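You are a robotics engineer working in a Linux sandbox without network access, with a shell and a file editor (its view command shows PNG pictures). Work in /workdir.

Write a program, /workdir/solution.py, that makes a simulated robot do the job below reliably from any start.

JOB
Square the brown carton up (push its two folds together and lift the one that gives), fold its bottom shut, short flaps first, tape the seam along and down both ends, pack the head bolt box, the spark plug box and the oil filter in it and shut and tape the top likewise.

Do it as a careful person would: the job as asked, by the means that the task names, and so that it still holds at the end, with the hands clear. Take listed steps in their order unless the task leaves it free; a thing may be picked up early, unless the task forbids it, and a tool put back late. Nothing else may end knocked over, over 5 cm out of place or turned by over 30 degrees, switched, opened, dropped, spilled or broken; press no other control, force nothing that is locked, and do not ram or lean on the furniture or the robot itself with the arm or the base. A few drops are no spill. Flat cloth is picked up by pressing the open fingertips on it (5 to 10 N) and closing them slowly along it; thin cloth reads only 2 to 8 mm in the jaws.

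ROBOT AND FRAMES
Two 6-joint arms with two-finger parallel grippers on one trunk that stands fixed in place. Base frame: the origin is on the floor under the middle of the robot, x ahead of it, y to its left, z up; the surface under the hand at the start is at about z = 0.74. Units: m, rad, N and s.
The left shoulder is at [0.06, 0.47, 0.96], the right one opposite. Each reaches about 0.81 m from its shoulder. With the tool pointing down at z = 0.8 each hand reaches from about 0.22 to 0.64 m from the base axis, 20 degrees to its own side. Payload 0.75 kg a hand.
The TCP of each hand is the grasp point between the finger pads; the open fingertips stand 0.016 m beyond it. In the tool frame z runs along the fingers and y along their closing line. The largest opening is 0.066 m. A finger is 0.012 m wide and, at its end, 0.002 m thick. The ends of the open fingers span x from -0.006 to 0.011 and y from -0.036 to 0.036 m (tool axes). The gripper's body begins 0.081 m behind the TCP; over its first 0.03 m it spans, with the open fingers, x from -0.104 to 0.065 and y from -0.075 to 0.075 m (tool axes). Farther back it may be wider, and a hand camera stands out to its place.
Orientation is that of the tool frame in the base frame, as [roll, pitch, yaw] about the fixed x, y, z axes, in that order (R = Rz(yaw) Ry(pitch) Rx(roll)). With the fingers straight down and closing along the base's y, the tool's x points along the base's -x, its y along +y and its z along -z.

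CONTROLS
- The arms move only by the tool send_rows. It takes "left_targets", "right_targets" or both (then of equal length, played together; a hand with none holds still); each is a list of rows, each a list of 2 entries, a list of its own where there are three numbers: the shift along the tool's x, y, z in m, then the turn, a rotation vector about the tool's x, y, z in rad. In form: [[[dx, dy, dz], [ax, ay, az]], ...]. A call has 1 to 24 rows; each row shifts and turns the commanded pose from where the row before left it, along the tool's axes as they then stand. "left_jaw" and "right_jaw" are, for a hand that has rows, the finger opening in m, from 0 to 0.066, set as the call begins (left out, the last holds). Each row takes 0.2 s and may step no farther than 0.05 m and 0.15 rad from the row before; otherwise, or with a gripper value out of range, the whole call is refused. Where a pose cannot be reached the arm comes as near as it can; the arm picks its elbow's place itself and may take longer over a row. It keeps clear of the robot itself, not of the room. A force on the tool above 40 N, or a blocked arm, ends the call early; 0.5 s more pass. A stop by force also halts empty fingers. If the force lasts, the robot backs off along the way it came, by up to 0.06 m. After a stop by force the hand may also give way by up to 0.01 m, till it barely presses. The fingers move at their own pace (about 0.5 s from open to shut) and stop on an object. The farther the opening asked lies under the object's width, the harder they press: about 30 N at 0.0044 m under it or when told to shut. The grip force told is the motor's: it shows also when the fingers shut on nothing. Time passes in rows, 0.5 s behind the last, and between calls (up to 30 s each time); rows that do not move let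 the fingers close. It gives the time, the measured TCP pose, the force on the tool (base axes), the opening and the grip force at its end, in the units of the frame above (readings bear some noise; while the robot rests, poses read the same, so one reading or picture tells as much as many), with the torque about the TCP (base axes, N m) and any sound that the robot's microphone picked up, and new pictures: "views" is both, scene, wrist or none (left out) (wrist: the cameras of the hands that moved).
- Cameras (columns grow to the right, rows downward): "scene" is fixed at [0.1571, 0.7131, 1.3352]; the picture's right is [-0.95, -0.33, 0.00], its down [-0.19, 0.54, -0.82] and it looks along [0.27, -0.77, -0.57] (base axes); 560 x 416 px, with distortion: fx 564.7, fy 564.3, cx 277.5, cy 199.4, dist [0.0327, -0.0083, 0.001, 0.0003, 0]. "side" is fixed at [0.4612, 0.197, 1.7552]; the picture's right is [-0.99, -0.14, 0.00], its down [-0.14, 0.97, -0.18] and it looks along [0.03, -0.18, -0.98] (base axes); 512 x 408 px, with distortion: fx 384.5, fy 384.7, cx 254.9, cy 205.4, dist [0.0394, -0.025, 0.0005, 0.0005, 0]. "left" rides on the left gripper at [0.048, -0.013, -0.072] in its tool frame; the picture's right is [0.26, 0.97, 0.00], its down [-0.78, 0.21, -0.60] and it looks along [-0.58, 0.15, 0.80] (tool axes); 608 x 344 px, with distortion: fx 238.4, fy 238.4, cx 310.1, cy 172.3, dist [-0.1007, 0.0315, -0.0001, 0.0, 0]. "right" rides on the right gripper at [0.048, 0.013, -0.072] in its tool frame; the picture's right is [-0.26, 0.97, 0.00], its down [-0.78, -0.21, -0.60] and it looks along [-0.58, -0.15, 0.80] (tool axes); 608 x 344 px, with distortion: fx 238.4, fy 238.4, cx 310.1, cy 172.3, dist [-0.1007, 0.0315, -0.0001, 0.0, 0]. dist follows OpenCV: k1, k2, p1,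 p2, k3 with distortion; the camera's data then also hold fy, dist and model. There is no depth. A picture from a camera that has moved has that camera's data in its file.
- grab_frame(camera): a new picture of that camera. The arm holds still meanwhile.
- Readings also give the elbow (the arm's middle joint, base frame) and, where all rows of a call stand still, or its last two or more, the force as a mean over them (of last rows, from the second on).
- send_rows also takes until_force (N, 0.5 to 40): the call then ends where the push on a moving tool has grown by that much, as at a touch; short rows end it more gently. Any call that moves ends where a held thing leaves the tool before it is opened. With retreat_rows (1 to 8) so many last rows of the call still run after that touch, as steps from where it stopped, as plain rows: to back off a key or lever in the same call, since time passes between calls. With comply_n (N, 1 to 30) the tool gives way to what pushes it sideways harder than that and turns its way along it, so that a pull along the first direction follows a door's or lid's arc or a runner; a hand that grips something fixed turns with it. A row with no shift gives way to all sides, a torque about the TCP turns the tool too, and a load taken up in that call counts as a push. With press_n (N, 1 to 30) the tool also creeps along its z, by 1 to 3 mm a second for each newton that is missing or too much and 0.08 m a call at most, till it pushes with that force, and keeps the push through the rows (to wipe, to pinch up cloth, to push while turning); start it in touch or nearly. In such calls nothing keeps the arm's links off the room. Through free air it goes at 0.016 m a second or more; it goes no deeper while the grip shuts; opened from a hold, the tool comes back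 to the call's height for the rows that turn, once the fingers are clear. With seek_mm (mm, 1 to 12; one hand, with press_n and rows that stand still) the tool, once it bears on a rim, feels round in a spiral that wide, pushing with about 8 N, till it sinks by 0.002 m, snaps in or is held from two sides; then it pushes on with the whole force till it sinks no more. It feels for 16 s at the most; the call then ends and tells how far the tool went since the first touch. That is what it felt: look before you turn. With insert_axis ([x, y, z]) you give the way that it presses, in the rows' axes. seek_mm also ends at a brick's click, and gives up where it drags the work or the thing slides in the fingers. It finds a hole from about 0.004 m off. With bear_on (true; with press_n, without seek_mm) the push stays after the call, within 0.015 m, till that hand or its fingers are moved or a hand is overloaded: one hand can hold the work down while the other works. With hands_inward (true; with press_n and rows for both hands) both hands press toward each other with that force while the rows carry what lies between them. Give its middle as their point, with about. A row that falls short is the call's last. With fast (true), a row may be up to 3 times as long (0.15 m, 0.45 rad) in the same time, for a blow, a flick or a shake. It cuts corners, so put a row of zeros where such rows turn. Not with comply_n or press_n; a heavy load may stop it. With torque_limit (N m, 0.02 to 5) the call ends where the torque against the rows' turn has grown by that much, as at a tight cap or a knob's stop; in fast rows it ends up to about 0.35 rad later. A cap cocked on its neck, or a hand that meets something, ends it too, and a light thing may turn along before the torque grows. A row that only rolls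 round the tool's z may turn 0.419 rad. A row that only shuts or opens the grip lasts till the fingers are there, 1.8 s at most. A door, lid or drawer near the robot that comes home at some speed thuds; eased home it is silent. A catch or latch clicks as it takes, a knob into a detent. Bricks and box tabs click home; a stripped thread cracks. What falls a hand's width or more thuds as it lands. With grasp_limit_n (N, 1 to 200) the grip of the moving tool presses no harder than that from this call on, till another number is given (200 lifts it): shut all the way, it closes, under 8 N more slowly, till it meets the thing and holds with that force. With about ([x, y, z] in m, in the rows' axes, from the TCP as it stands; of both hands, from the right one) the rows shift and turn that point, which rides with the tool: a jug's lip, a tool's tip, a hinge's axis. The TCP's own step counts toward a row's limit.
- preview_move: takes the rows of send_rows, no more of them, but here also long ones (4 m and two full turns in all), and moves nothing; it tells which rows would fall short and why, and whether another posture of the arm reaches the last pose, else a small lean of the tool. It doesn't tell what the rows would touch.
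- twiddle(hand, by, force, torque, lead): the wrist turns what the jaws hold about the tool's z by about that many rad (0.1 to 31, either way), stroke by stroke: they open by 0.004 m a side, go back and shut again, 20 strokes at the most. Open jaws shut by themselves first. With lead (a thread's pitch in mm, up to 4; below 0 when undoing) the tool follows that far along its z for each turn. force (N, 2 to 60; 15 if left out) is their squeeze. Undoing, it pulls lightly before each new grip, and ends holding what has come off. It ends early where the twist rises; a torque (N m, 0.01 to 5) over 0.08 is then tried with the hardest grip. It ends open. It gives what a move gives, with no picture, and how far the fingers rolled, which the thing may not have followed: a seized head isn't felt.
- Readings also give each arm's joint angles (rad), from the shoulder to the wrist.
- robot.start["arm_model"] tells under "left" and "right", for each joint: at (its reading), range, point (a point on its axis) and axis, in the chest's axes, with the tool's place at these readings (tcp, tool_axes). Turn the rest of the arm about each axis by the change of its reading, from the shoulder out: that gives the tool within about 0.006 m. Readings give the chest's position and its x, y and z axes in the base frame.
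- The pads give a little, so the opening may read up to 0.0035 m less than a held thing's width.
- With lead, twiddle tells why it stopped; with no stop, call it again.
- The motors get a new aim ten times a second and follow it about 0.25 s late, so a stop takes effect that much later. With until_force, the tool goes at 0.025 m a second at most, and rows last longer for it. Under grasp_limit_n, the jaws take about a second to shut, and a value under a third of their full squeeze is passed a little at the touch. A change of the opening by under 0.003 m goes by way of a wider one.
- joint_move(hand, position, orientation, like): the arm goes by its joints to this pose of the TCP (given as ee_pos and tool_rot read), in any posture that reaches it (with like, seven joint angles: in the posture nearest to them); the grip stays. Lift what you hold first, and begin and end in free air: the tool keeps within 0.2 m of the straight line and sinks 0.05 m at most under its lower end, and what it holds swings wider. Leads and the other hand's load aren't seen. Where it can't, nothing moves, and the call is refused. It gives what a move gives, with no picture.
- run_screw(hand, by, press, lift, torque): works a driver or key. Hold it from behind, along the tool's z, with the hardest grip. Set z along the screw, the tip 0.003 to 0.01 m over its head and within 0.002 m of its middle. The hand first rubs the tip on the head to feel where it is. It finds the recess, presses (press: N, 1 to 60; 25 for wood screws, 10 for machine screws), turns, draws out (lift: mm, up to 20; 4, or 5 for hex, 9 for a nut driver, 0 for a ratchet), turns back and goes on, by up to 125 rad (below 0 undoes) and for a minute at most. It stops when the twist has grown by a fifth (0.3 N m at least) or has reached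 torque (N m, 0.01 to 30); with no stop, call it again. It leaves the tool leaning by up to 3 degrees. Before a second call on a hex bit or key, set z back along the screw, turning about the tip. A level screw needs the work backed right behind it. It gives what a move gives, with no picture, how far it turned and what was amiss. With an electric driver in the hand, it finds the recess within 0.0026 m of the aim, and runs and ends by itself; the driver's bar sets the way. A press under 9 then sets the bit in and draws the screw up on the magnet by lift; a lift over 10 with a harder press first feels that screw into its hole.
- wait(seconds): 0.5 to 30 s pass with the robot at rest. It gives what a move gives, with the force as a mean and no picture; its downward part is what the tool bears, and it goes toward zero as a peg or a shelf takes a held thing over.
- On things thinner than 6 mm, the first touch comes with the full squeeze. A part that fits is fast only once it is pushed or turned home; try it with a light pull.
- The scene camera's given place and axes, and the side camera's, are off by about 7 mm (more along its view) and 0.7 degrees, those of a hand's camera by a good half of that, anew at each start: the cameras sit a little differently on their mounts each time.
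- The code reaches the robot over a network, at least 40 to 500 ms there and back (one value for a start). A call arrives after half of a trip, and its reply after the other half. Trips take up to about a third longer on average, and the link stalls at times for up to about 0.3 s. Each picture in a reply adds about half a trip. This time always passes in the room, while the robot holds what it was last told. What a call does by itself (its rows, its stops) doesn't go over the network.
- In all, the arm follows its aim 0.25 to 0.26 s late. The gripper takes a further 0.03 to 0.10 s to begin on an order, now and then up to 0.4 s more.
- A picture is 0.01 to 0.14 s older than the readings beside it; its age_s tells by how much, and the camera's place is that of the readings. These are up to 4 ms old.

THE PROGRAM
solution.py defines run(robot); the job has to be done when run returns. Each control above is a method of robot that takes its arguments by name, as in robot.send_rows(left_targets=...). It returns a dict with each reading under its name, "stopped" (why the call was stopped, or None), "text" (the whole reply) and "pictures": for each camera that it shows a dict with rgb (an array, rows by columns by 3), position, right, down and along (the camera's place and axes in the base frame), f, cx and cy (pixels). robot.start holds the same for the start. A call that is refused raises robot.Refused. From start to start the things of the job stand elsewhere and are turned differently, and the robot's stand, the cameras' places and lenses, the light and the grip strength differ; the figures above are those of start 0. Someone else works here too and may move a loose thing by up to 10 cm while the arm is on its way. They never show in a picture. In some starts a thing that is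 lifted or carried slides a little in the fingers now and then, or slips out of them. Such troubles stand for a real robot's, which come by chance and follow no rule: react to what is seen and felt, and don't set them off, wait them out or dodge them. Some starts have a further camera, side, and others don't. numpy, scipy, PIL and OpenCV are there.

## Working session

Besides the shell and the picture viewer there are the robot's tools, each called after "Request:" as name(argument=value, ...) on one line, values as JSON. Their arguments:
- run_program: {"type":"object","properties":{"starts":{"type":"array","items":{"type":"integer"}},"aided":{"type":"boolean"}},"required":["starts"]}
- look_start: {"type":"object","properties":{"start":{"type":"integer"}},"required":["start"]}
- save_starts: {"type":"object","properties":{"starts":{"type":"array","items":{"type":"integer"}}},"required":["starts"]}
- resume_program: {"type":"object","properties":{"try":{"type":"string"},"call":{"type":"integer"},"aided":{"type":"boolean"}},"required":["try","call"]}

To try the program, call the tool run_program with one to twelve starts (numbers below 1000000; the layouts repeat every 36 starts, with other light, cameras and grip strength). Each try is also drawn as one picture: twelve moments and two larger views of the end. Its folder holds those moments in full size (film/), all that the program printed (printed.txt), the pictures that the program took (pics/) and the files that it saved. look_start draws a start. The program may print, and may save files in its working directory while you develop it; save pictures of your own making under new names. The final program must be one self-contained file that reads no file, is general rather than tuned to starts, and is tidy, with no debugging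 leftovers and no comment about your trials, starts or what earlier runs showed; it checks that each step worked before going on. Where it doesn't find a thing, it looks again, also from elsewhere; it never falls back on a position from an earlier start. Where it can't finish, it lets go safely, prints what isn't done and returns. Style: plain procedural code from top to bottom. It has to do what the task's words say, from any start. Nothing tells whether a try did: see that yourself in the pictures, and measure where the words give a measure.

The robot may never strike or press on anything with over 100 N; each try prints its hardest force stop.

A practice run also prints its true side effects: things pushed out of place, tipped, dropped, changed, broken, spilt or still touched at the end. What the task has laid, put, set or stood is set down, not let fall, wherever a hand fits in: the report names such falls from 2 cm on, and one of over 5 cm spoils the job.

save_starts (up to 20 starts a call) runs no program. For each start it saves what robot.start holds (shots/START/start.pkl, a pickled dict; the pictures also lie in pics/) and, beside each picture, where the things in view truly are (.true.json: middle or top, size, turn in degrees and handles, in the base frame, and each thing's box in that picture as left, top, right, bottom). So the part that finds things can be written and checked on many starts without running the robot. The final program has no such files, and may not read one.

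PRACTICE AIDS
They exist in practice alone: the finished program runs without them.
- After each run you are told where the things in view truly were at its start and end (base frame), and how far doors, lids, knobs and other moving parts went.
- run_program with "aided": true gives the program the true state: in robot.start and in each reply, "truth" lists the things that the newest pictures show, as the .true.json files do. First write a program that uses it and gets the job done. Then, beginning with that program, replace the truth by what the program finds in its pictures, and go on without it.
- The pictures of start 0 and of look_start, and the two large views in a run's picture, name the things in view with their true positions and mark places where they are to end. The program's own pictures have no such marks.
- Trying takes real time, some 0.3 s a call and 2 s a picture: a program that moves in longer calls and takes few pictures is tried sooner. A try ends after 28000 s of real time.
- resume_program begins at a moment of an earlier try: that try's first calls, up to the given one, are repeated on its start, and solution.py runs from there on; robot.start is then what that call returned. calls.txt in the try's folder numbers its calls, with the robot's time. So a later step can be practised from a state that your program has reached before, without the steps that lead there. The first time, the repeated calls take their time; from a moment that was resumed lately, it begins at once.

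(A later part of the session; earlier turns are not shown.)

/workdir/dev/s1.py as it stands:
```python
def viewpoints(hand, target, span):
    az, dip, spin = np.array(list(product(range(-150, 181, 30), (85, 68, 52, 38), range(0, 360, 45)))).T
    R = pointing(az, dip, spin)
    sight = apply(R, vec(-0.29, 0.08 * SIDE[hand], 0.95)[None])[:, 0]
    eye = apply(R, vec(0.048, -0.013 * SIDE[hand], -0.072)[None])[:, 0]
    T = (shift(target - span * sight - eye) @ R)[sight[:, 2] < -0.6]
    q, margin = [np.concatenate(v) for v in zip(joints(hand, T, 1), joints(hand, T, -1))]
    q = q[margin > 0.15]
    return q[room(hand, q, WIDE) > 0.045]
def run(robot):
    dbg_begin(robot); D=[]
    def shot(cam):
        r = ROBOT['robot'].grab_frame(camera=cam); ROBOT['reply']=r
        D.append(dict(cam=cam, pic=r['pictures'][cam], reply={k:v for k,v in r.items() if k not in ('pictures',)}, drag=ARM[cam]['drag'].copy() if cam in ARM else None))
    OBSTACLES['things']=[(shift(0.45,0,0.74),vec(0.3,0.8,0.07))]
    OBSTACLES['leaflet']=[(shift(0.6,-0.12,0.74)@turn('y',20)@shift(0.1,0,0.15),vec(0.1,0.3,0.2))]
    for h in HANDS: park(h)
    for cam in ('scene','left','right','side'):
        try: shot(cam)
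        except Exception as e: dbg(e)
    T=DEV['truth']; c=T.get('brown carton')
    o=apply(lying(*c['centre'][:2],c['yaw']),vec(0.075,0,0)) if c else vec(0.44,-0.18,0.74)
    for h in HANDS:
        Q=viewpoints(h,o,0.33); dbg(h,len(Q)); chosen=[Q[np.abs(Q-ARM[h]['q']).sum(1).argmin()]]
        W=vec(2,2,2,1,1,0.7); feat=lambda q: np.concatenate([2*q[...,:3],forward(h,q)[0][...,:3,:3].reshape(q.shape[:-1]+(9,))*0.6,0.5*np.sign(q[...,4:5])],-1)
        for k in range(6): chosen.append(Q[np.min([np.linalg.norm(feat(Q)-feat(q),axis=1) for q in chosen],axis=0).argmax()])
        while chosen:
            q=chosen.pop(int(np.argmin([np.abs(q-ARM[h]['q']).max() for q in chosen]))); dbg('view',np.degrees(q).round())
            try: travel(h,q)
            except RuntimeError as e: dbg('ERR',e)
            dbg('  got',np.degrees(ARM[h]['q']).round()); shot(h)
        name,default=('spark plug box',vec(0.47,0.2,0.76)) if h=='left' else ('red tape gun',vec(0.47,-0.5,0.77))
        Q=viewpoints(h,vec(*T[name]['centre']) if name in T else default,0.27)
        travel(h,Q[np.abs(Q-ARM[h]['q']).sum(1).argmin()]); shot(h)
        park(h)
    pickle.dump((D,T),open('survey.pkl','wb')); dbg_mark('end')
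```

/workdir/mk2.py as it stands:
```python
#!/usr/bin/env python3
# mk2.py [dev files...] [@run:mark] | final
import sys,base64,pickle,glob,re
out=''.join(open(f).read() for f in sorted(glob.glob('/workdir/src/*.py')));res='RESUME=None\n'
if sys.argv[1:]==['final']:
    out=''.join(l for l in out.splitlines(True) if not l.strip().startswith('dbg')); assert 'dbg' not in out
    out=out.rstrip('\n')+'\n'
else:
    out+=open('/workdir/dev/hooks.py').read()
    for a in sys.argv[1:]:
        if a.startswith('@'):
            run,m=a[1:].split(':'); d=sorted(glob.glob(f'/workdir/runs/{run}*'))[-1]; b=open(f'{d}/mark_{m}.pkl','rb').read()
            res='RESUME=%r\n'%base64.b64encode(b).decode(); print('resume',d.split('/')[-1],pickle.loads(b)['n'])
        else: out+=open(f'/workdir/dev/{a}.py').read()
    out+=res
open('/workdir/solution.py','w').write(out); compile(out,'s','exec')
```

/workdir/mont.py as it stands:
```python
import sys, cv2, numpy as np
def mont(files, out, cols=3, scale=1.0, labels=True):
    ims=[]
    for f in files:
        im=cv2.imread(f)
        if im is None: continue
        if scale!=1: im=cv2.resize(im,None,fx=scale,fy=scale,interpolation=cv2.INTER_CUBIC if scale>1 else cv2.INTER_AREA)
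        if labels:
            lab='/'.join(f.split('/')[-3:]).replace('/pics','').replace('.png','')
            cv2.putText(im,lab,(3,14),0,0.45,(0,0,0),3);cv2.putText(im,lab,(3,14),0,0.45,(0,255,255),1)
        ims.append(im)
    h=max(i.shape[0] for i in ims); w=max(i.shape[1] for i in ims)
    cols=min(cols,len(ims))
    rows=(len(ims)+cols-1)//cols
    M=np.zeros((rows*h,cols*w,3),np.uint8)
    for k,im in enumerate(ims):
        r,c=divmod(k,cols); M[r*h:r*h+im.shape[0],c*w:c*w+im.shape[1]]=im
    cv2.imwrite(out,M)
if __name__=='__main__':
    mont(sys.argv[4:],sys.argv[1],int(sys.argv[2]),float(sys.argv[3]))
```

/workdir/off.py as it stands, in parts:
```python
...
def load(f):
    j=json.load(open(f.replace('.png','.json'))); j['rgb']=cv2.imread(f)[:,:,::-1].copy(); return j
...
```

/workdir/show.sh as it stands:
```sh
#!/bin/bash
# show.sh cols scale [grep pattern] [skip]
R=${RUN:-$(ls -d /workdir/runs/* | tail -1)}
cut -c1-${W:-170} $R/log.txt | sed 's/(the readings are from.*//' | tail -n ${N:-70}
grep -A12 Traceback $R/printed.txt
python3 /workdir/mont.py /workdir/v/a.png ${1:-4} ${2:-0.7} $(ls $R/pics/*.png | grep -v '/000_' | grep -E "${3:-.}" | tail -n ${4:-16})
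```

```bash
cd /workdir; N=90 ./show.sh 4 0.65 . 20
```

```text
  .1 t2 l [0.329 0.42  1.061] e[-1  0  1] r[0 0 0] F[ 6 -2  3] g65.9
  .2 t5 r [ 0.328 -0.421  1.06 ] e[-2 -1  0] r[1 0 0] F[7 2 5] g65.9
left 75
view [59. 25. 79.  0. 54. -1.]
  .7 t10 l [0.34  0.002 0.938] e[ 1  3 -8] r[2 0 0] F[-7 11  0] g65.9
  got [59. 26. 79. -0. 54. -1.]
view [ 81.  27.  94. 114. -42.  52.]
  .9 t15 l [ 0.285 -0.096  0.964] e[ 21 -46  41] r[  2 -16 -20] F[ 2 -2  3] g65.9
  .10 t17 l [ 0.266 -0.052  0.922] e[ 2 -2 -1] r[ 0 -1  0] F[ 2 -1  3] g65.9
  got [ 81.  28.  94. 112. -43.  53.]
view [ 86.  52.  48. 127. -81.  95.]
  .12 t20 l [ 0.255 -0.098  0.923] e[-2 -1 -3] r[0 0 0] F[-1 21 -1] g65.9
  got [ 86.  52.  47. 127. -81.  95.]
view [ 60.  47.  35.  -0.  76. 135.]
  .14 t26 l [ 0.278 -0.221  1.036] e[ -94 -142   56] r[-41  10  -7] F[-2  2 -6] g65.9
  .15 t28 l [ 0.375 -0.079  0.984] e[3 1 4] r[-1  1  0] F[  8 -13   0] g65.9
  got [ 60.  46.  35.   1.  76. 135.]
view [  38.   21.  109. -104.  -40.  159.]
  .17 t33 l [0.367 0.071 0.902] e[-3  0  3] r[0 0 0] F[ 8 -7 -4] g65.9
  got [  38.   21.  110. -104.  -39.  160.]
view [  28.   49.   58. -127.  -81.  165.]
  .19 t35 l [0.467 0.071 0.894] e[ 0  1 -5] r[0 1 0] F[-16   8   1] g65.9
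  got [  28.   50.   58. -127.  -81.  166.]
view [  32.   33.   87. -116.  -48.  -54.]
  .21 t41 l [0.463 0.058 0.909] e[ 2 -6  2] r[ 2 41 25] F[14 -6 -2] g65.9
  .22 t43 l [0.461 0.064 0.911] e[0 0 3] r[0 0 0] F[12 -5 -3] g65.9
  got [  32.   32.   87. -116.  -49.  -54.]
  .24 t45 l [0.48  0.368 0.939] e[-2  0  1] r[-1  0  0] F[13 -1  0] g65.9
  .26 t51 l [0.553 0.479 1.148] e[223  59  88] r[ 60 -38 -50] F[11  0  2] g65.9
  .27 t54 l [0.328 0.419 1.06 ] e[-2 -1  0] r[ 0 -1  0] F[8 0 3] g65.9
right 259
view [ 44.  -4. 118.   8.  45.  24.]
  .28 t57 r [ 0.325 -0.189  0.952] e[ 1 -1 -3] r[-1  1  0] F[2 0 4] g65.9
  got [ 44.  -3. 118.   8.  45.  24.]
view [ 73.  -7. 144.  90. -32.  75.]
  .30 t62 r [ 0.264 -0.172  0.924] e[0 0 1] r[ 0 -1  0] F[ 5  8 -3] g65.9
  got [ 73.  -7. 144.  88. -33.  76.]
view [ 82.  38.  73. 133. -93. 120.]
  .32 t66 r [ 0.273 -0.043  0.919] e[ 1 -1 -7] r[-1  0  0] F[ -2 -15   0] g65.9
  got [ 81.  39.  73. 133. -93. 120.]
view [ 12.  -3. 144. -88. -36. -82.]
  .34 t71 r [ 0.496 -0.11   1.13 ] e[128 174 222] r[-125 -110   15] F[ 6 10 -3] g65.9
  .35 t77 r [ 0.394 -0.235  0.951] e[27 49 44] r[ 23  13 -13] F[ 8  4 -5] g65.9
  .36 t78 r [ 0.365 -0.282  0.911] e[-3  3  4] r[ 2  1 -1] F[ 8  2 -5] g65.9
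  got [ 12.  -3. 144. -87. -37. -81.]
view [  24.   19.   86.   22.   67. -163.]
  .38 t83 r [ 0.463 -0.216  0.95 ] e[-3 -2 -9] r[-1  0  0] F[-10  -4  -2] g65.9
  got [  24.   19.   87.   21.   66. -163.]
view [  38.   47.   32.    5.  103. -156.]
  .40 t85 r [ 0.488 -0.122  0.974] e[ 3  0 -3] r[0 0 0] F[-17 -13  -6] g65.9
  got [  37.   49.   29.    5.  104. -156.]
view [   5.   36.   83. -135.  -90.  142.]
  .42 t91 r [ 0.706 -0.239  1.23 ] e[238  54 331] r[ -67 -123   24] F[17 10  5] g65.9
  .43 t97 r [ 0.62  -0.24   1.091] e[152  52 191] r[ 13 -77   2] F[16  3  1] g65.9
  .44 t100 r [ 0.468 -0.289  0.901] e[1 4 2] r[1 0 0] F[3 1 2] g65.9
  got [   5.   36.   82. -134.  -90.  142.]
  .46 t102 r [ 0.45  -0.486  0.945] e[-3  3  2] r[1 0 0] F[13 -3  1] g65.9
  .48 t108 r [ 0.576 -0.51   1.173] e[246 -90 113] r[-15 -64  -7] F[11 -1  0] g65.9
  .49 t111 r [ 0.329 -0.422  1.064] e[-1 -2  4] r[ 0 -1  0] F[8 1 4] g65.9
MARK end 49 real 172 s cpu 1
```

```bash
cd /workdir; ls src runs | tail -8; cat runs/054_start24/calls.txt | head -20 | cut -c1-160
```

```text
051_start24
052_start24
053_start24
054_start24

src:
a_geometry.py
b_arms.py
1 2.0 s send_rows
2 5.1 s send_rows
3 5.2 s grab_frame
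4 5.5 s grab_frame
5 5.7 s grab_frame
6 5.9 s grab_frame
7 9.6 s send_rows
8 9.8 s grab_frame
9 15.3 s send_rows
10 16.8 s send_rows
11 16.9 s grab_frame
12 19.8 s send_rows
13 20.0 s grab_frame
14 25.5 s send_rows
15 27.6 s send_rows
16 27.7 s grab_frame
17 32.6 s send_rows
18 32.8 s grab_frame
19 34.9 s send_rows
20 35.0 s grab_frame
```

View /workdir/v/a.png

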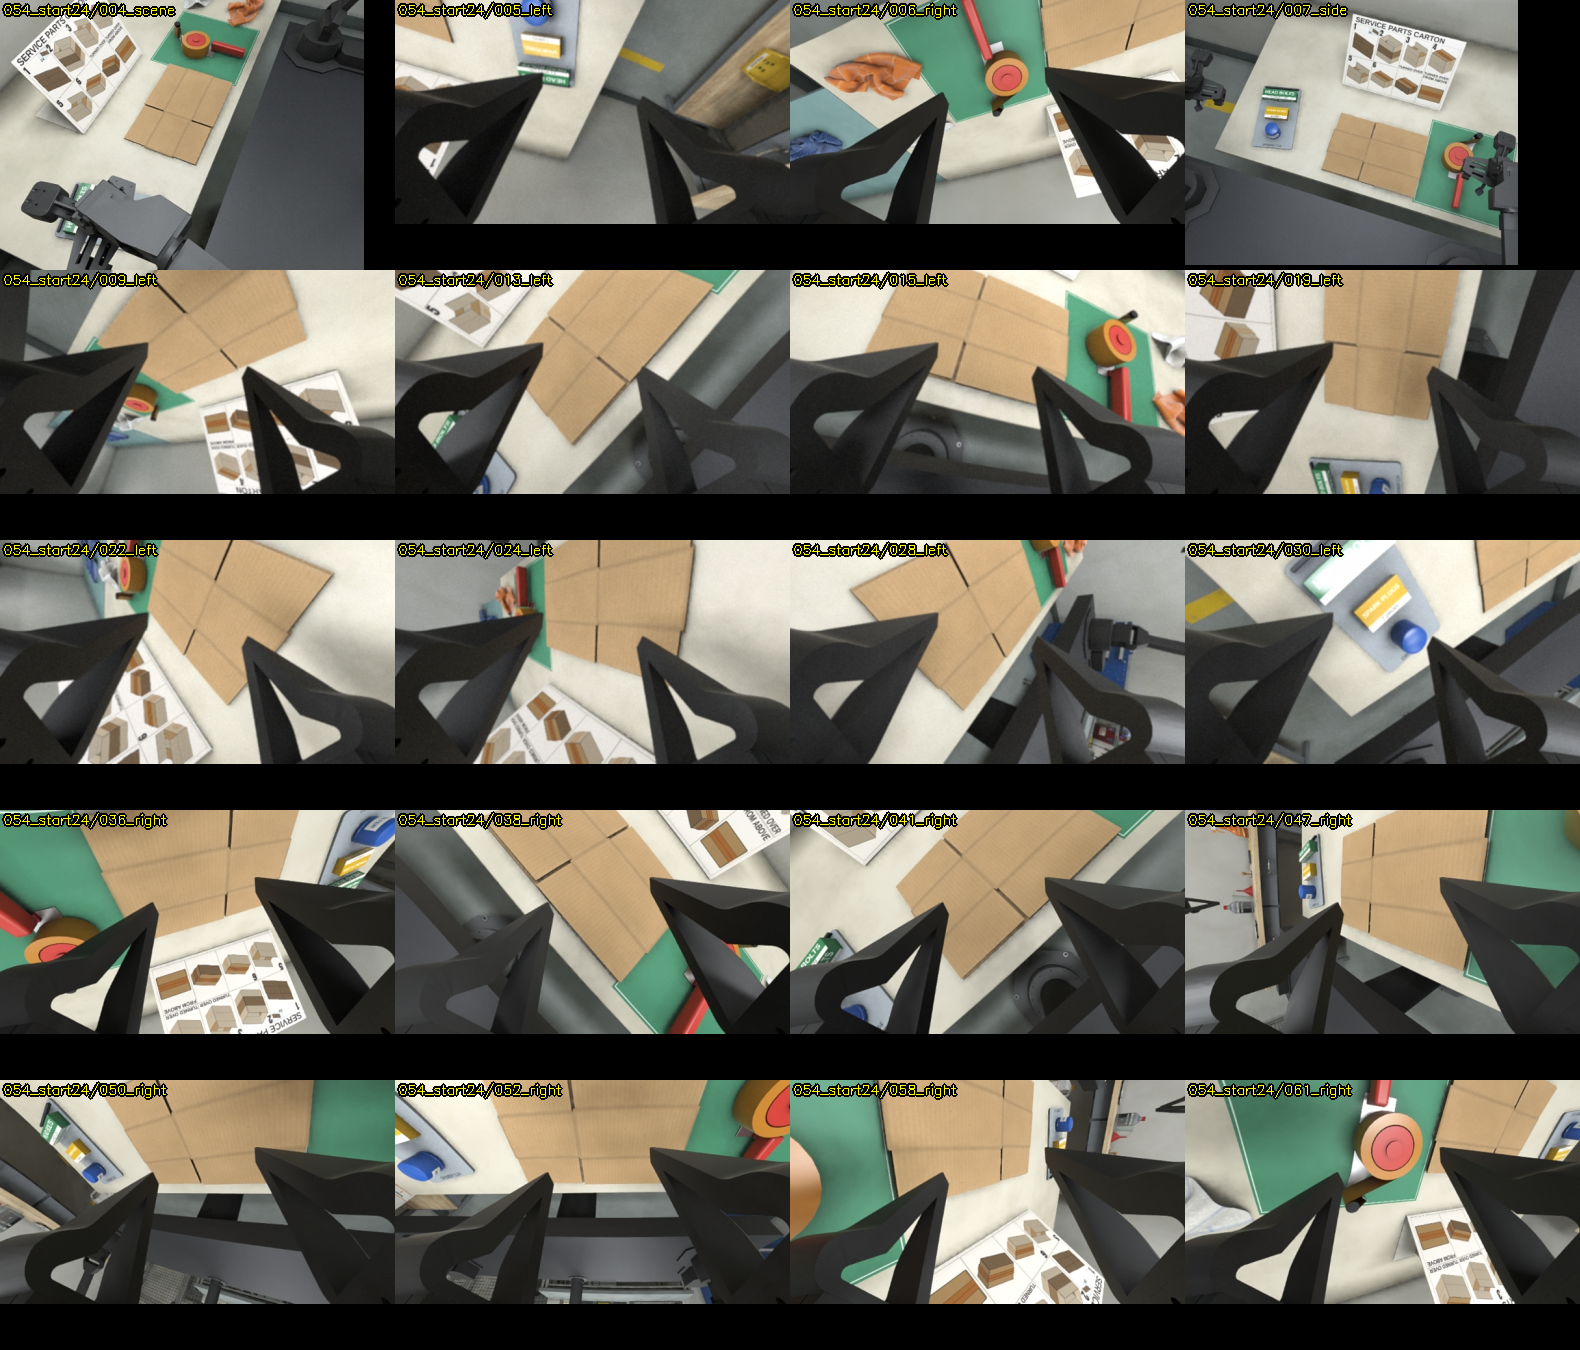

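```bash
cd /workdir && sed -i 's/vec(-0.29, 0.08 \* SIDE\[hand\], 0.95)/vec(-0.40, 0.11 * SIDE[hand], 0.91)/; s/viewpoints(h,o,0.33)/viewpoints(h,o,0.35)/; s/for k in range(6): chosen/for k in range(5): chosen/' dev/s1.py && ./mk2.py s1
```

```text
(no output)
```

Request:
run_program(starts=[3,9,14,20,21,31], aided=true)

```text
start 3: the program ran to its end; ended at 101 s after 43 calls; force stops 0; side effects: none; picture: runs/055_start3/film.png
truly, at the start (base frame, m): brown carton middle [0.384, -0.124, 0.742], turned -86.0 degrees; head bolt box middle [0.62, 0.177, 0.763], turned -93.0 degrees; brown carton inside top [0.34, -0.127, 0.818], turned -86.0 degrees; spark plug box middle [0.54, 0.18, 0.761], turned -93.0 degrees; oil filter middle [0.461, 0.184, 0.775], turned -93.0 degrees; brown carton back wall middle [0.395, -0.274, 0.751], turned to 178.0 degrees (shut 90.0, open 0.0); brown carton back top flap middle [0.483, -0.268, 0.751], turned to 0.0 degrees (shut 90.0, open 0.0); brown carton back bottom flap middle [0.306, -0.28, 0.751], turned to 0.0 degrees (shut 90.0, open 0.0); brown carton left wall middle [0.382, -0.089, 0.748], turned to 2.0 degrees (shut 90.0, open 0.0); brown carton front top flap middle [0.473, -0.118, 0.742], turned to 0.0 degrees (shut 90.0, open 0.0); brown carton front bottom flap middle [0.296, -0.13, 0.742], turned to 0.0 degrees (shut 90.0, open 0.0); brown carton left top flap middle [0.467, -0.083, 0.748], turned to 0.0 degrees (shut 90.0, open 0.0); brown carton left bottom flap middle [0.297, -0.095, 0.748], turned to 0.0 degrees (shut 90.0, open 0.0); red tape gun middle [0.512, -0.472, 0.769], turned -2.0 degrees; order board middle [0.535, 0.18, 0.749], turned -93.0 degrees; leaflet middle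 [0.759, -0.163, 0.873], turned -97.0 degrees
truly, at the end (base frame, m): brown carton middle [0.384, -0.124, 0.742], turned -86.0 degrees; head bolt box middle [0.62, 0.177, 0.763], turned -93.0 degrees; brown carton inside top [0.34, -0.127, 0.818], turned -86.0 degrees; spark plug box middle [0.54, 0.18, 0.761], turned -93.0 degrees; oil filter middle [0.461, 0.184, 0.775], turned -93.0 degrees; brown carton back bottom flap middle [0.306, -0.28, 0.751], turned to 0.0 degrees (shut 90.0, open 0.0); brown carton back wall middle [0.395, -0.274, 0.751], turned to 178.0 degrees (shut 90.0, open 0.0); red tape gun middle [0.512, -0.472, 0.769], turned -2.0 degrees; brown carton back top flap middle [0.483, -0.268, 0.751], turned to 0.0 degrees (shut 90.0, open 0.0); brown carton front bottom flap middle [0.296, -0.13, 0.742], turned to 0.0 degrees (shut 90.0, open 0.0)
truly, parts that move: brown carton back wall turns from 90 (shut) to 0 (open) degrees: 178 at the start, 178 to 178 on the way, 178 at the end; brown carton back top flap turns from 90 (shut) to 0 (open) degrees: 0 at the start, 0 to 0 on the way, 0 at the end; brown carton back bottom flap turns from 90 (shut) to 0 (open) degrees: 0 at the start, 0 to 0 on the way, 0 at the end; brown carton left wall turns from 90 (shut) to 0 (open) degrees: 2 at the start, 2 to 2 on the way, 2 at the end; brown carton front top flap turns from 90 (shut) to 0 (open) degrees: 0 at the start, 0 to 0 on the way, 0 at the end; brown carton front bottom flap turns from 90 (shut) to 0 (open) degrees: 0 at the start, 0 to 0 on the way, 0 at the end; brown carton left top flap turns from 90 (shut) to 0 (open) degrees: 0 at the start, 0 to 0 on the way, 0 at the end; brown carton left bottom flap turns from 90 (shut) to 0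 (open) degrees: 0 at the start, 0 to 0 on the way, 0 at the end

start 9: the program ran to its end; ended at 95 s after 43 calls; force stops 0; side effects: none; picture: runs/055_start9/film.png
truly, at the start (base frame, m): head bolt box middle [0.641, 0.112, 0.763], turned -167.0 degrees; brown carton inside top [0.454, -0.159, 0.818], turned -76.0 degrees; spark plug box middle [0.623, 0.19, 0.761], turned -167.0 degrees; oil filter middle [0.605, 0.267, 0.775], turned -167.0 degrees; brown carton left bottom flap middle [0.406, -0.135, 0.748], turned to 0.0 degrees (shut 90.0, open 0.0); brown carton front bottom flap middle [0.411, -0.17, 0.742], turned to 0.0 degrees (shut 90.0, open 0.0); brown carton left wall middle [0.488, -0.114, 0.748], turned to 2.0 degrees (shut 90.0, open 0.0); brown carton back bottom flap middle [0.448, -0.315, 0.751], turned to 0.0 degrees (shut 90.0, open 0.0); brown carton left top flap middle [0.57, -0.092, 0.748], turned to 0.0 degrees (shut 90.0, open 0.0); brown carton back wall middle [0.534, -0.293, 0.751], turned to 178.0 degrees (shut 90.0, open 0.0); brown carton front top flap middle [0.583, -0.126, 0.742], turned to 0.0 degrees (shut 90.0, open 0.0); brown carton back top flap middle [0.62, -0.271, 0.751], turned to 0.0 degrees (shut 90.0, open 0.0)
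truly, at the end (base frame, m): brown carton middle [0.497, -0.148, 0.742], turned -76.0 degrees; head bolt box middle [0.641, 0.112, 0.763], turned -167.0 degrees; brown carton inside top [0.454, -0.159, 0.818], turned -76.0 degrees; spark plug box middle [0.623, 0.19, 0.761], turned -167.0 degrees; oil filter middle [0.605, 0.267, 0.775], turned -167.0 degrees; brown carton back bottom flap middle [0.448, -0.315, 0.751], turned to 0.0 degrees (shut 90.0, open 0.0); brown carton back wall middle [0.534, -0.293, 0.751], turned to 178.0 degrees (shut 90.0, open 0.0); red tape gun middle [0.577, -0.464, 0.769], turned 1.0 degrees; brown carton front bottom flap middle [0.411, -0.17, 0.742], turned to 0.0 degrees (shut 90.0, open 0.0); brown carton left bottom flap middle [0.406, -0.135, 0.748], turned to 0.0 degrees (shut 90.0, open 0.0); brown carton back top flap middle [0.62, -0.271, 0.751], turned to 0.0 degrees (shut 90.0, open 0.0)
truly, parts that move: brown carton left bottom flap turns from 90 (shut) to 0 (open) degrees: 0 at the start, 0 to 0 on the way, 0 at the end; brown carton front bottom flap turns from 90 (shut) to 0 (open) degrees: 0 at the start, 0 to 0 on the way, 0 at the end; brown carton left wall turns from 90 (shut) to 0 (open) degrees: 2 at the start, 2 to 2 on the way, 2 at the end; brown carton back bottom flap turns from 90 (shut) to 0 (open) degrees: 0 at the start, 0 to 0 on the way, 0 at the end; brown carton left top flap turns from 90 (shut) to 0 (open) degrees: 0 at the start, 0 to 0 on the way, 0 at the end; brown carton back wall turns from 90 (shut) to 0 (open) degrees: 178 at the start, 178 to 178 on the way, 178 at the end; brown carton front top flap turns from 90 (shut) to 0 (open) degrees: 0 at the start, 0 to 0 on the way, 0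 at the end; brown carton back top flap turns from 90 (shut) to 0 (open) degrees: 0 at the start, 0 to 0 on the way, 0 at the end

start 14: the program ran to its end; ended at 91 s after 41 calls; force stops 0; side effects: none; picture: runs/055_start14/film.png
truly, at the start (base frame, m): brown carton middle [0.471, -0.15, 0.742], turned -87.0 degrees; head bolt box middle [0.498, 0.287, 0.763], turned 14.0 degrees; brown carton inside top [0.426, -0.153, 0.818], turned -87.0 degrees; spark plug box middle [0.517, 0.209, 0.761], turned 14.0 degrees; oil filter middle [0.536, 0.132, 0.775], turned 14.0 degrees; brown carton front bottom flap middle [0.382, -0.155, 0.742], turned to 0.0 degrees (shut 90.0, open 0.0); brown carton left bottom flap middle [0.384, -0.12, 0.748], turned to 0.0 degrees (shut 90.0, open 0.0); brown carton back bottom flap middle [0.39, -0.305, 0.751], turned to 0.0 degrees (shut 90.0, open 0.0); brown carton left wall middle [0.469, -0.115, 0.748], turned to 2.0 degrees (shut 90.0, open 0.0); brown carton back wall middle [0.479, -0.3, 0.751], turned to 178.0 degrees (shut 90.0, open 0.0); brown carton left top flap middle [0.554, -0.11, 0.748], turned to 0.0 degrees (shut 90.0, open 0.0); brown carton front top flap middle [0.559, -0.145, 0.742], turned to 0.0 degrees (shut 90.0, open 0.0); brown carton back top flap middle [0.568, -0.295, 0.751], turned to 0.0 degrees (shut 90.0, open 0.0); order board middle [0.518, 0.204, 0.749], turned 14.0 degrees; red tape gun middle [0.431, -0.487, 0.769], turned -14.0 degrees; leaflet middle [0.75, -0.268, 0.873], turned -91.0 degrees
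truly, at the end (base frame, m): brown carton middle [0.471, -0.15, 0.742], turned -87.0 degrees; head bolt box middle [0.498, 0.287, 0.763], turned 14.0 degrees; brown carton inside top [0.426, -0.153, 0.818], turned -87.0 degrees; spark plug box middle [0.517, 0.209, 0.761], turned 14.0 degrees; oil filter middle [0.536, 0.132, 0.775], turned 14.0 degrees; red tape gun middle [0.431, -0.487, 0.769], turned -14.0 degrees; brown carton back bottom flap middle [0.39, -0.305, 0.751], turned to 0.0 degrees (shut 90.0, open 0.0); brown carton back wall middle [0.479, -0.3, 0.751], turned to 178.0 degrees (shut 90.0, open 0.0); brown carton back top flap middle [0.568, -0.295, 0.751], turned to 0.0 degrees (shut 90.0, open 0.0); brown carton front bottom flap middle [0.382, -0.155, 0.742], turned to 0.0 degrees (shut 90.0, open 0.0); order board middle [0.518, 0.204, 0.749], turned 14.0 degrees; brown carton left bottom flap middle [0.384, -0.12, 0.748], turned to 0.0 degrees (shut 90.0, open 0.0)
truly, parts that move: brown carton front bottom flap turns from 90 (shut) to 0 (open) degrees: 0 at the start, 0 to 0 on the way, 0 at the end; brown carton left bottom flap turns from 90 (shut) to 0 (open) degrees: 0 at the start, 0 to 0 on the way, 0 at the end; brown carton back bottom flap turns from 90 (shut) to 0 (open) degrees: 0 at the start, 0 to 0 on the way, 0 at the end; brown carton left wall turns from 90 (shut) to 0 (open) degrees: 2 at the start, 2 to 2 on the way, 2 at the end; brown carton back wall turns from 90 (shut) to 0 (open) degrees: 178 at the start, 178 to 178 on the way, 178 at the end; brown carton left top flap turns from 90 (shut) to 0 (open) degrees: 0 at the start, 0 to 0 on the way, 0 at the end; brown carton front top flap turns from 90 (shut)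 to 0 (open) degrees: 0 at the start, 0 to 0 on the way, 0 at the end; brown carton back top flap turns from 90 (shut) to 0 (open) degrees: 0 at the start, 0 to 0 on the way, 0 at the end

start 20: the program ran to its end; ended at 79 s after 41 calls; force stops 0; side effects: none; picture: runs/055_start20/film.png
truly, at the start (base frame, m): brown carton middle [0.466, -0.101, 0.742], turned -110.0 degrees; head bolt box middle [0.568, 0.297, 0.763], turned -68.0 degrees; brown carton inside top [0.424, -0.086, 0.818], turned -110.0 degrees; spark plug box middle [0.494, 0.268, 0.761], turned -68.0 degrees; oil filter middle [0.42, 0.238, 0.775], turned -68.0 degrees; brown carton front bottom flap middle [0.383, -0.071, 0.742], turned to 0.0 degrees (shut 90.0, open 0.0); order board middle [0.489, 0.266, 0.749], turned -68.0 degrees; brown carton left bottom flap middle [0.398, -0.039, 0.748], turned to 0.0 degrees (shut 90.0, open 0.0); brown carton back bottom flap middle [0.331, -0.212, 0.751], turned to 0.0 degrees (shut 90.0, open 0.0); brown carton left wall middle [0.478, -0.068, 0.748], turned to 2.0 degrees (shut 90.0, open 0.0); brown carton back wall middle [0.415, -0.242, 0.751], turned to 178.0 degrees (shut 90.0, open 0.0); brown carton left top flap middle [0.558, -0.097, 0.748], turned to 0.0 degrees (shut 90.0, open 0.0); brown carton front top flap middle [0.55, -0.132, 0.742], turned to 0.0 degrees (shut 90.0, open 0.0); brown carton back top flap middle [0.498, -0.273, 0.751], turned to 0.0 degrees (shut 90.0, open 0.0)
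truly, at the end (base frame, m): brown carton middle [0.466, -0.101, 0.742], turned -110.0 degrees; head bolt box middle [0.568, 0.297, 0.763], turned -68.0 degrees; brown carton inside top [0.424, -0.086, 0.818], turned -110.0 degrees; spark plug box middle [0.494, 0.268, 0.761], turned -68.0 degrees; oil filter middle [0.42, 0.238, 0.775], turned -68.0 degrees; red tape gun middle [0.475, -0.482, 0.769], turned 22.0 degrees; brown carton right wall middle [0.403, -0.275, 0.744], turned to 2.0 degrees (shut 90.0, open 0.0); brown carton back wall middle [0.415, -0.242, 0.751], turned to 178.0 degrees (shut 90.0, open 0.0); brown carton right top flap middle [0.483, -0.304, 0.744], turned to -0.0 degrees (shut 90.0, open 0.0); brown carton back bottom flap middle [0.331, -0.212, 0.751], turned to 0.0 degrees (shut 90.0, open 0.0); brown carton back top flap middle [0.498, -0.273, 0.751], turned to 0.0 degrees (shut 90.0, open 0.0); order board middle [0.489, 0.266, 0.749], turned -68.0 degrees
truly, parts that move: brown carton front bottom flap turns from 90 (shut) to 0 (open) degrees: 0 at the start, 0 to 0 on the way, 0 at the end; brown carton left bottom flap turns from 90 (shut) to 0 (open) degrees: 0 at the start, 0 to 0 on the way, 0 at the end; brown carton back bottom flap turns from 90 (shut) to 0 (open) degrees: 0 at the start, 0 to 0 on the way, 0 at the end; brown carton left wall turns from 90 (shut) to 0 (open) degrees: 2 at the start, 2 to 2 on the way, 2 at the end; brown carton back wall turns from 90 (shut) to 0 (open) degrees: 178 at the start, 178 to 178 on the way, 178 at the end; brown carton left top flap turns from 90 (shut) to 0 (open) degrees: 0 at the start, 0 to 0 on the way, 0 at the end; brown carton front top flap turns from 90 (shut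) to 0 (open) degrees: 0 at the start, 0 to 0 on the way, 0 at the end; brown carton back top flap turns from 90 (shut) to 0 (open) degrees: 0 at the start, 0 to 0 on the way, 0 at the end

start 21: the program ran to its end; ended at 109 s after 43 calls; force stops 0; side effects: none; picture: runs/055_start21/film.png
truly, at the start (base frame, m): brown carton middle [0.465, -0.21, 0.742], turned -98.0 degrees; head bolt box middle [0.413, 0.058, 0.763], turned 78.0 degrees; brown carton inside top [0.421, -0.204, 0.818], turned -98.0 degrees; spark plug box middle [0.491, 0.042, 0.761], turned 78.0 degrees; oil filter middle [0.568, 0.026, 0.775], turned 78.0 degrees; order board middle [0.496, 0.041, 0.749], turned 78.0 degrees; brown carton left bottom flap middle [0.385, -0.164, 0.748], turned to 0.0 degrees (shut 90.0, open 0.0); brown carton front bottom flap middle [0.377, -0.198, 0.742], turned to 0.0 degrees (shut 90.0, open 0.0); brown carton back bottom flap middle [0.357, -0.347, 0.751], turned to 0.0 degrees (shut 90.0, open 0.0); brown carton left wall middle [0.47, -0.175, 0.748], turned to 2.0 degrees (shut 90.0, open 0.0); brown carton back wall middle [0.445, -0.358, 0.751], turned to 178.0 degrees (shut 90.0, open 0.0); brown carton right bottom flap middle [0.356, -0.382, 0.744], turned to -0.0 degrees (shut 90.0, open 0.0); brown carton right wall middle [0.44, -0.393, 0.744], turned to 2.0 degrees (shut 90.0, open 0.0); brown carton left top flap middle [0.554, -0.186, 0.748], turned to 0.0 degrees (shut 90.0, open 0.0); brown carton front top flap middle [0.553, -0.222, 0.742], turned to 0.0 degrees (shut 90.0, open 0.0); brown carton back top flap middle [0.533, -0.37, 0.751], turned to 0.0 degrees (shut 90.0, open 0.0)
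truly, at the end (base frame, m): brown carton middle [0.465, -0.21, 0.742], turned -98.0 degrees; head bolt box middle [0.413, 0.058, 0.763], turned 78.0 degrees; brown carton inside top [0.421, -0.204, 0.818], turned -98.0 degrees; spark plug box middle [0.491, 0.042, 0.761], turned 78.0 degrees; oil filter middle [0.568, 0.026, 0.775], turned 78.0 degrees; brown carton right bottom flap middle [0.356, -0.382, 0.744], turned to -0.0 degrees (shut 90.0, open 0.0); brown carton back bottom flap middle [0.357, -0.347, 0.751], turned to 0.0 degrees (shut 90.0, open 0.0); brown carton right wall middle [0.44, -0.393, 0.744], turned to 2.0 degrees (shut 90.0, open 0.0); brown carton back wall middle [0.445, -0.358, 0.751], turned to 178.0 degrees (shut 90.0, open 0.0); red tape gun middle [0.448, -0.57, 0.769], turned 0.0 degrees; brown carton right top flap middle [0.524, -0.405, 0.744], turned to -0.0 degrees (shut 90.0, open 0.0); brown carton back top flap middle [0.533, -0.37, 0.751], turned to 0.0 degrees (shut 90.0, open 0.0); brown carton front bottom flap middle [0.377, -0.198, 0.742], turned to 0.0 degrees (shut 90.0, open 0.0); brown carton left bottom flap middle [0.385, -0.164, 0.748], turned to 0.0 degrees (shut 90.0, open 0.0); brown carton left wall middle [0.47, -0.175, 0.748], turned to 2.0 degrees (shut 90.0, open 0.0); brown carton front top flap middle [0.553, -0.222, 0.742], turned to 0.0 degrees (shut 90.0, open 0.0)
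truly, parts that move: brown carton left bottom flap turns from 90 (shut) to 0 (open) degrees: 0 at the start, 0 to 0 on the way, 0 at the end; brown carton front bottom flap turns from 90 (shut) to 0 (open) degrees: 0 at the start, 0 to 0 on the way, 0 at the end; brown carton back bottom flap turns from 90 (shut) to 0 (open) degrees: 0 at the start, 0 to 0 on the way, 0 at the end; brown carton left wall turns from 90 (shut) to 0 (open) degrees: 2 at the start, 2 to 2 on the way, 2 at the end; brown carton back wall turns from 90 (shut) to 0 (open) degrees: 178 at the start, 178 to 178 on the way, 178 at the end; brown carton right bottom flap turns from 90 (shut) to 0 (open) degrees: -0 at the start, -0 to -0 on the way, -0 at the end; brown carton right wall turns from 90 (shut) to 0 (open) degrees: 2 at the start, 2 to 2 on the way, 2 at the end; brown carton left top flap turns from 90 (shut) to 0 (open) degrees: 0 at the start, 0 to 0 on the way, 0 at the end

start 31: the program ran to its end; ended at 93 s after 41 calls; force stops 0; side effects: none; picture: runs/055_start31/film.png
truly, at the start (base frame, m): brown carton middle [0.471, -0.13, 0.742], turned -67.0 degrees; head bolt box middle [0.376, 0.186, 0.763], turned 111.0 degrees; brown carton inside top [0.43, -0.148, 0.818], turned -67.0 degrees; spark plug box middle [0.451, 0.214, 0.761], turned 111.0 degrees; oil filter middle [0.525, 0.243, 0.775], turned 111.0 degrees; order board middle [0.455, 0.216, 0.749], turned 111.0 degrees; brown carton left bottom flap middle [0.379, -0.131, 0.748], turned to 0.0 degrees (shut 90.0, open 0.0); brown carton front bottom flap middle [0.389, -0.165, 0.742], turned to 0.0 degrees (shut 90.0, open 0.0); brown carton left wall middle [0.457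, -0.098, 0.748], turned to 2.0 degrees (shut 90.0, open 0.0); brown carton left top flap middle [0.536, -0.065, 0.748], turned to 0.0 degrees (shut 90.0, open 0.0); brown carton back bottom flap middle [0.447, -0.303, 0.751], turned to 0.0 degrees (shut 90.0, open 0.0); brown carton front top flap middle [0.553, -0.096, 0.742], turned to 0.0 degrees (shut 90.0, open 0.0); brown carton back wall middle [0.529, -0.269, 0.751], turned to 178.0 degrees (shut 90.0, open 0.0); brown carton right bottom flap middle [0.464, -0.334, 0.744], turned to -0.0 degrees (shut 90.0, open 0.0); brown carton right wall middle [0.543, -0.301, 0.744], turned to 2.0 degrees (shut 90.0, open 0.0); brown carton back top flap middle [0.611, -0.234, 0.751], turned to 0.0 degrees (shut 90.0, open 0.0)
truly, at the end (base frame, m): head bolt box middle [0.376, 0.186, 0.763], turned 111.0 degrees; brown carton inside top [0.43, -0.148, 0.818], turned -67.0 degrees; spark plug box middle [0.451, 0.214, 0.761], turned 111.0 degrees; oil filter middle [0.525, 0.243, 0.775], turned 111.0 degrees; brown carton back bottom flap middle [0.447, -0.303, 0.751], turned to 0.0 degrees (shut 90.0, open 0.0); brown carton right bottom flap middle [0.464, -0.334, 0.744], turned to -0.0 degrees (shut 90.0, open 0.0); red tape gun middle [0.535, -0.484, 0.769], turned -21.0 degrees; order board middle [0.455, 0.216, 0.749], turned 111.0 degrees; brown carton back wall middle [0.529, -0.269, 0.751], turned to 178.0 degrees (shut 90.0, open 0.0); brown carton right wall middle [0.543, -0.301, 0.744], turned to 2.0 degrees (shut 90.0, open 0.0); brown carton front bottom flap middle [0.389, -0.165, 0.742], turned to 0.0 degrees (shut 90.0, open 0.0); brown carton left bottom flap middle [0.379, -0.131, 0.748], turned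 to 0.0 degrees (shut 90.0, open 0.0)
truly, parts that move: brown carton left bottom flap turns from 90 (shut) to 0 (open) degrees: 0 at the start, 0 to 0 on the way, 0 at the end; brown carton front bottom flap turns from 90 (shut) to 0 (open) degrees: 0 at the start, 0 to 0 on the way, 0 at the end; brown carton left wall turns from 90 (shut) to 0 (open) degrees: 2 at the start, 2 to 2 on the way, 2 at the end; brown carton left top flap turns from 90 (shut) to 0 (open) degrees: 0 at the start, 0 to 0 on the way, 0 at the end; brown carton back bottom flap turns from 90 (shut) to 0 (open) degrees: 0 at the start, 0 to 0 on the way, 0 at the end; brown carton front top flap turns from 90 (shut) to 0 (open) degrees: 0 at the start, 0 to 0 on the way, 0 at the end; brown carton back wall turns from 90 (shut) to 0 (open) degrees: 178 at the start, 178 to 178 on the way, 178 at the end; brown carton right bottom flap turns from 90 (shut) to 0 (open) degrees: -0 at the start, -0 to -0 on the way, -0 at the end
```

```bash
cd /workdir; grep -h -E "MARK|ERR|Error" runs/055*/log.txt runs/055*/printed.txt | cut -c1-200
```

```text
ERR a move was cut short: out of reach
MARK end 41 real 105 s cpu 1
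MARK end 41 real 96 s cpu 1
ERR a move was cut short: out of reach
ERR a move was cut short: out of reach
MARK end 43 real 116 s cpu 1
MARK end 43 real 118 s cpu 1
ERR a move was cut short: out of reach
MARK end 41 real 110 s cpu 1
MARK end 43 real 103 s cpu 1
```

```bash
cd /workdir && grep -B3 -A1 "ERR" runs/055*/log.txt | cut -d/ -f2- | cut -c1-420; python3 - <<'E'
import pickle,glob
for f in sorted(glob.glob('/workdir/runs/05[45]*/survey.pkl')):
    D,T=pickle.load(open(f,'rb')); print(f[14:26],T.get('leaflet'))
E
```

```text
055_start14/log.txt-view [  -6.   36.   72. -141.  -79.  -16.]
055_start14/log.txt-  .36 t80 r [ 0.708 -0.224  1.275] e[141 173 357] r[ 85   1 -88] F[14  8 -1] g66.0
055_start14/log.txt-  .37 t82 r [ 0.711 -0.217  1.27 ] e[144 180 352] r[ 74  -6 -74] F[ 9  6 -7] g66.0 right hand out of reach, approached as far as the arm can: row 4 (row 4: the arm can't take that pose from this posture; short by 0.019 m and 0.087 rad)
055_start14/log.txt:ERR a move was cut short: out of reach
055_start14/log.txt-  got [ 22.  31.  50. -78.   2.  24.]
--
055_start21/log.txt-  got [54. 42. 72. 53. 35. 18.]
055_start21/log.txt-view [ 74.  43.  67. 149. -21. -52.]
055_start21/log.txt-  .9 t15 l [ 0.343 -0.181  0.957] e[57 -6 45] r[-14 -10  -9] F[0 9 7] g66.0 left hand out of reach, approached as far as the arm can: row 10 (row 10: the arm can't take that pose from this posture; short by 0.015 m and 0.07 rad)
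055_start21/log.txt:ERR a move was cut short: out of reach
055_start21/log.txt-  got [ 66.  42.  70. 126.   1. -39.]
--
055_start21/log.txt-  got [ 54.  49.  51.   6.  43. -98.]
055_start21/log.txt-view [  53.   51.   42. -140.  -48.  -99.]
055_start21/log.txt-  .14 t27 l [ 0.517 -0.146  1.048] e[110  -5  91] r[-47  48  57] F[-2  6  6] g66.0 left hand out of reach, approached as far as the arm can: row 13 (row 13: the arm can't take that pose from this posture; short by 0.011 m and 0.052 rad)
055_start21/log.txt:ERR a move was cut short: out of reach
055_start21/log.txt-  got [  54.   51.   46.  -56.    1. -106.]
--
055_start31/log.txt-  got [ 68.  47.  57. -41. 109.  -9.]
055_start31/log.txt-view [ 11. -12. 148. -69. -16. -79.]
055_start31/log.txt-  .29 t63 r [ 0.45  -0.35   0.931] e[52  3  3] r[ -2   4 -13] F[ 9  3 -2] g65.9 right hand out of reach, approached as far as the arm can: row 16 (row 16: the arm can't take that pose from this posture; short by 0.018 m and 0.087 rad)
055_start31/log.txt:ERR a move was cut short: out of reach
055_start31/log.txt-  got [ 18.  -5. 136. -56.   1. -79.]
054_start24/ {'name': 'leaflet', 'centre': [0.768, -0.101, 0.873], 'size': [0.42, 0.193, 0.265], 'yaw': -90.0, 'tilt': 0, 'foot_top_z': [0.74, 1.005]}
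055_start14/ {'name': 'leaflet', 'centre': [0.75, -0.268, 0.873], 'size': [0.42, 0.193, 0.265], 'yaw': -91.0, 'tilt': 0, 'foot_top_z': [0.74, 1.005]}
055_start20/ {'name': 'leaflet', 'centre': [0.799, -0.127, 0.873], 'size': [0.42, 0.193, 0.265], 'yaw': -92.0, 'tilt': 0, 'foot_top_z': [0.74, 1.005]}
055_start21/ {'name': 'leaflet', 'centre': [0.768, -0.251, 0.873], 'size': [0.42, 0.193, 0.265], 'yaw': -90.0, 'tilt': 0, 'foot_top_z': [0.74, 1.005]}
055_start3/s {'name': 'leaflet', 'centre': [0.759, -0.163, 0.873], 'size': [0.42, 0.193, 0.265], 'yaw': -97.0, 'tilt': 0, 'foot_top_z': [0.74, 1.005]}
055_start31/ None
055_start9/s {'name': 'leaflet', 'centre': [0.892, -0.252, 0.873], 'size': [0.42, 0.193, 0.265], 'yaw': -81.0, 'tilt': 0, 'foot_top_z': [0.74, 1.005]}
```

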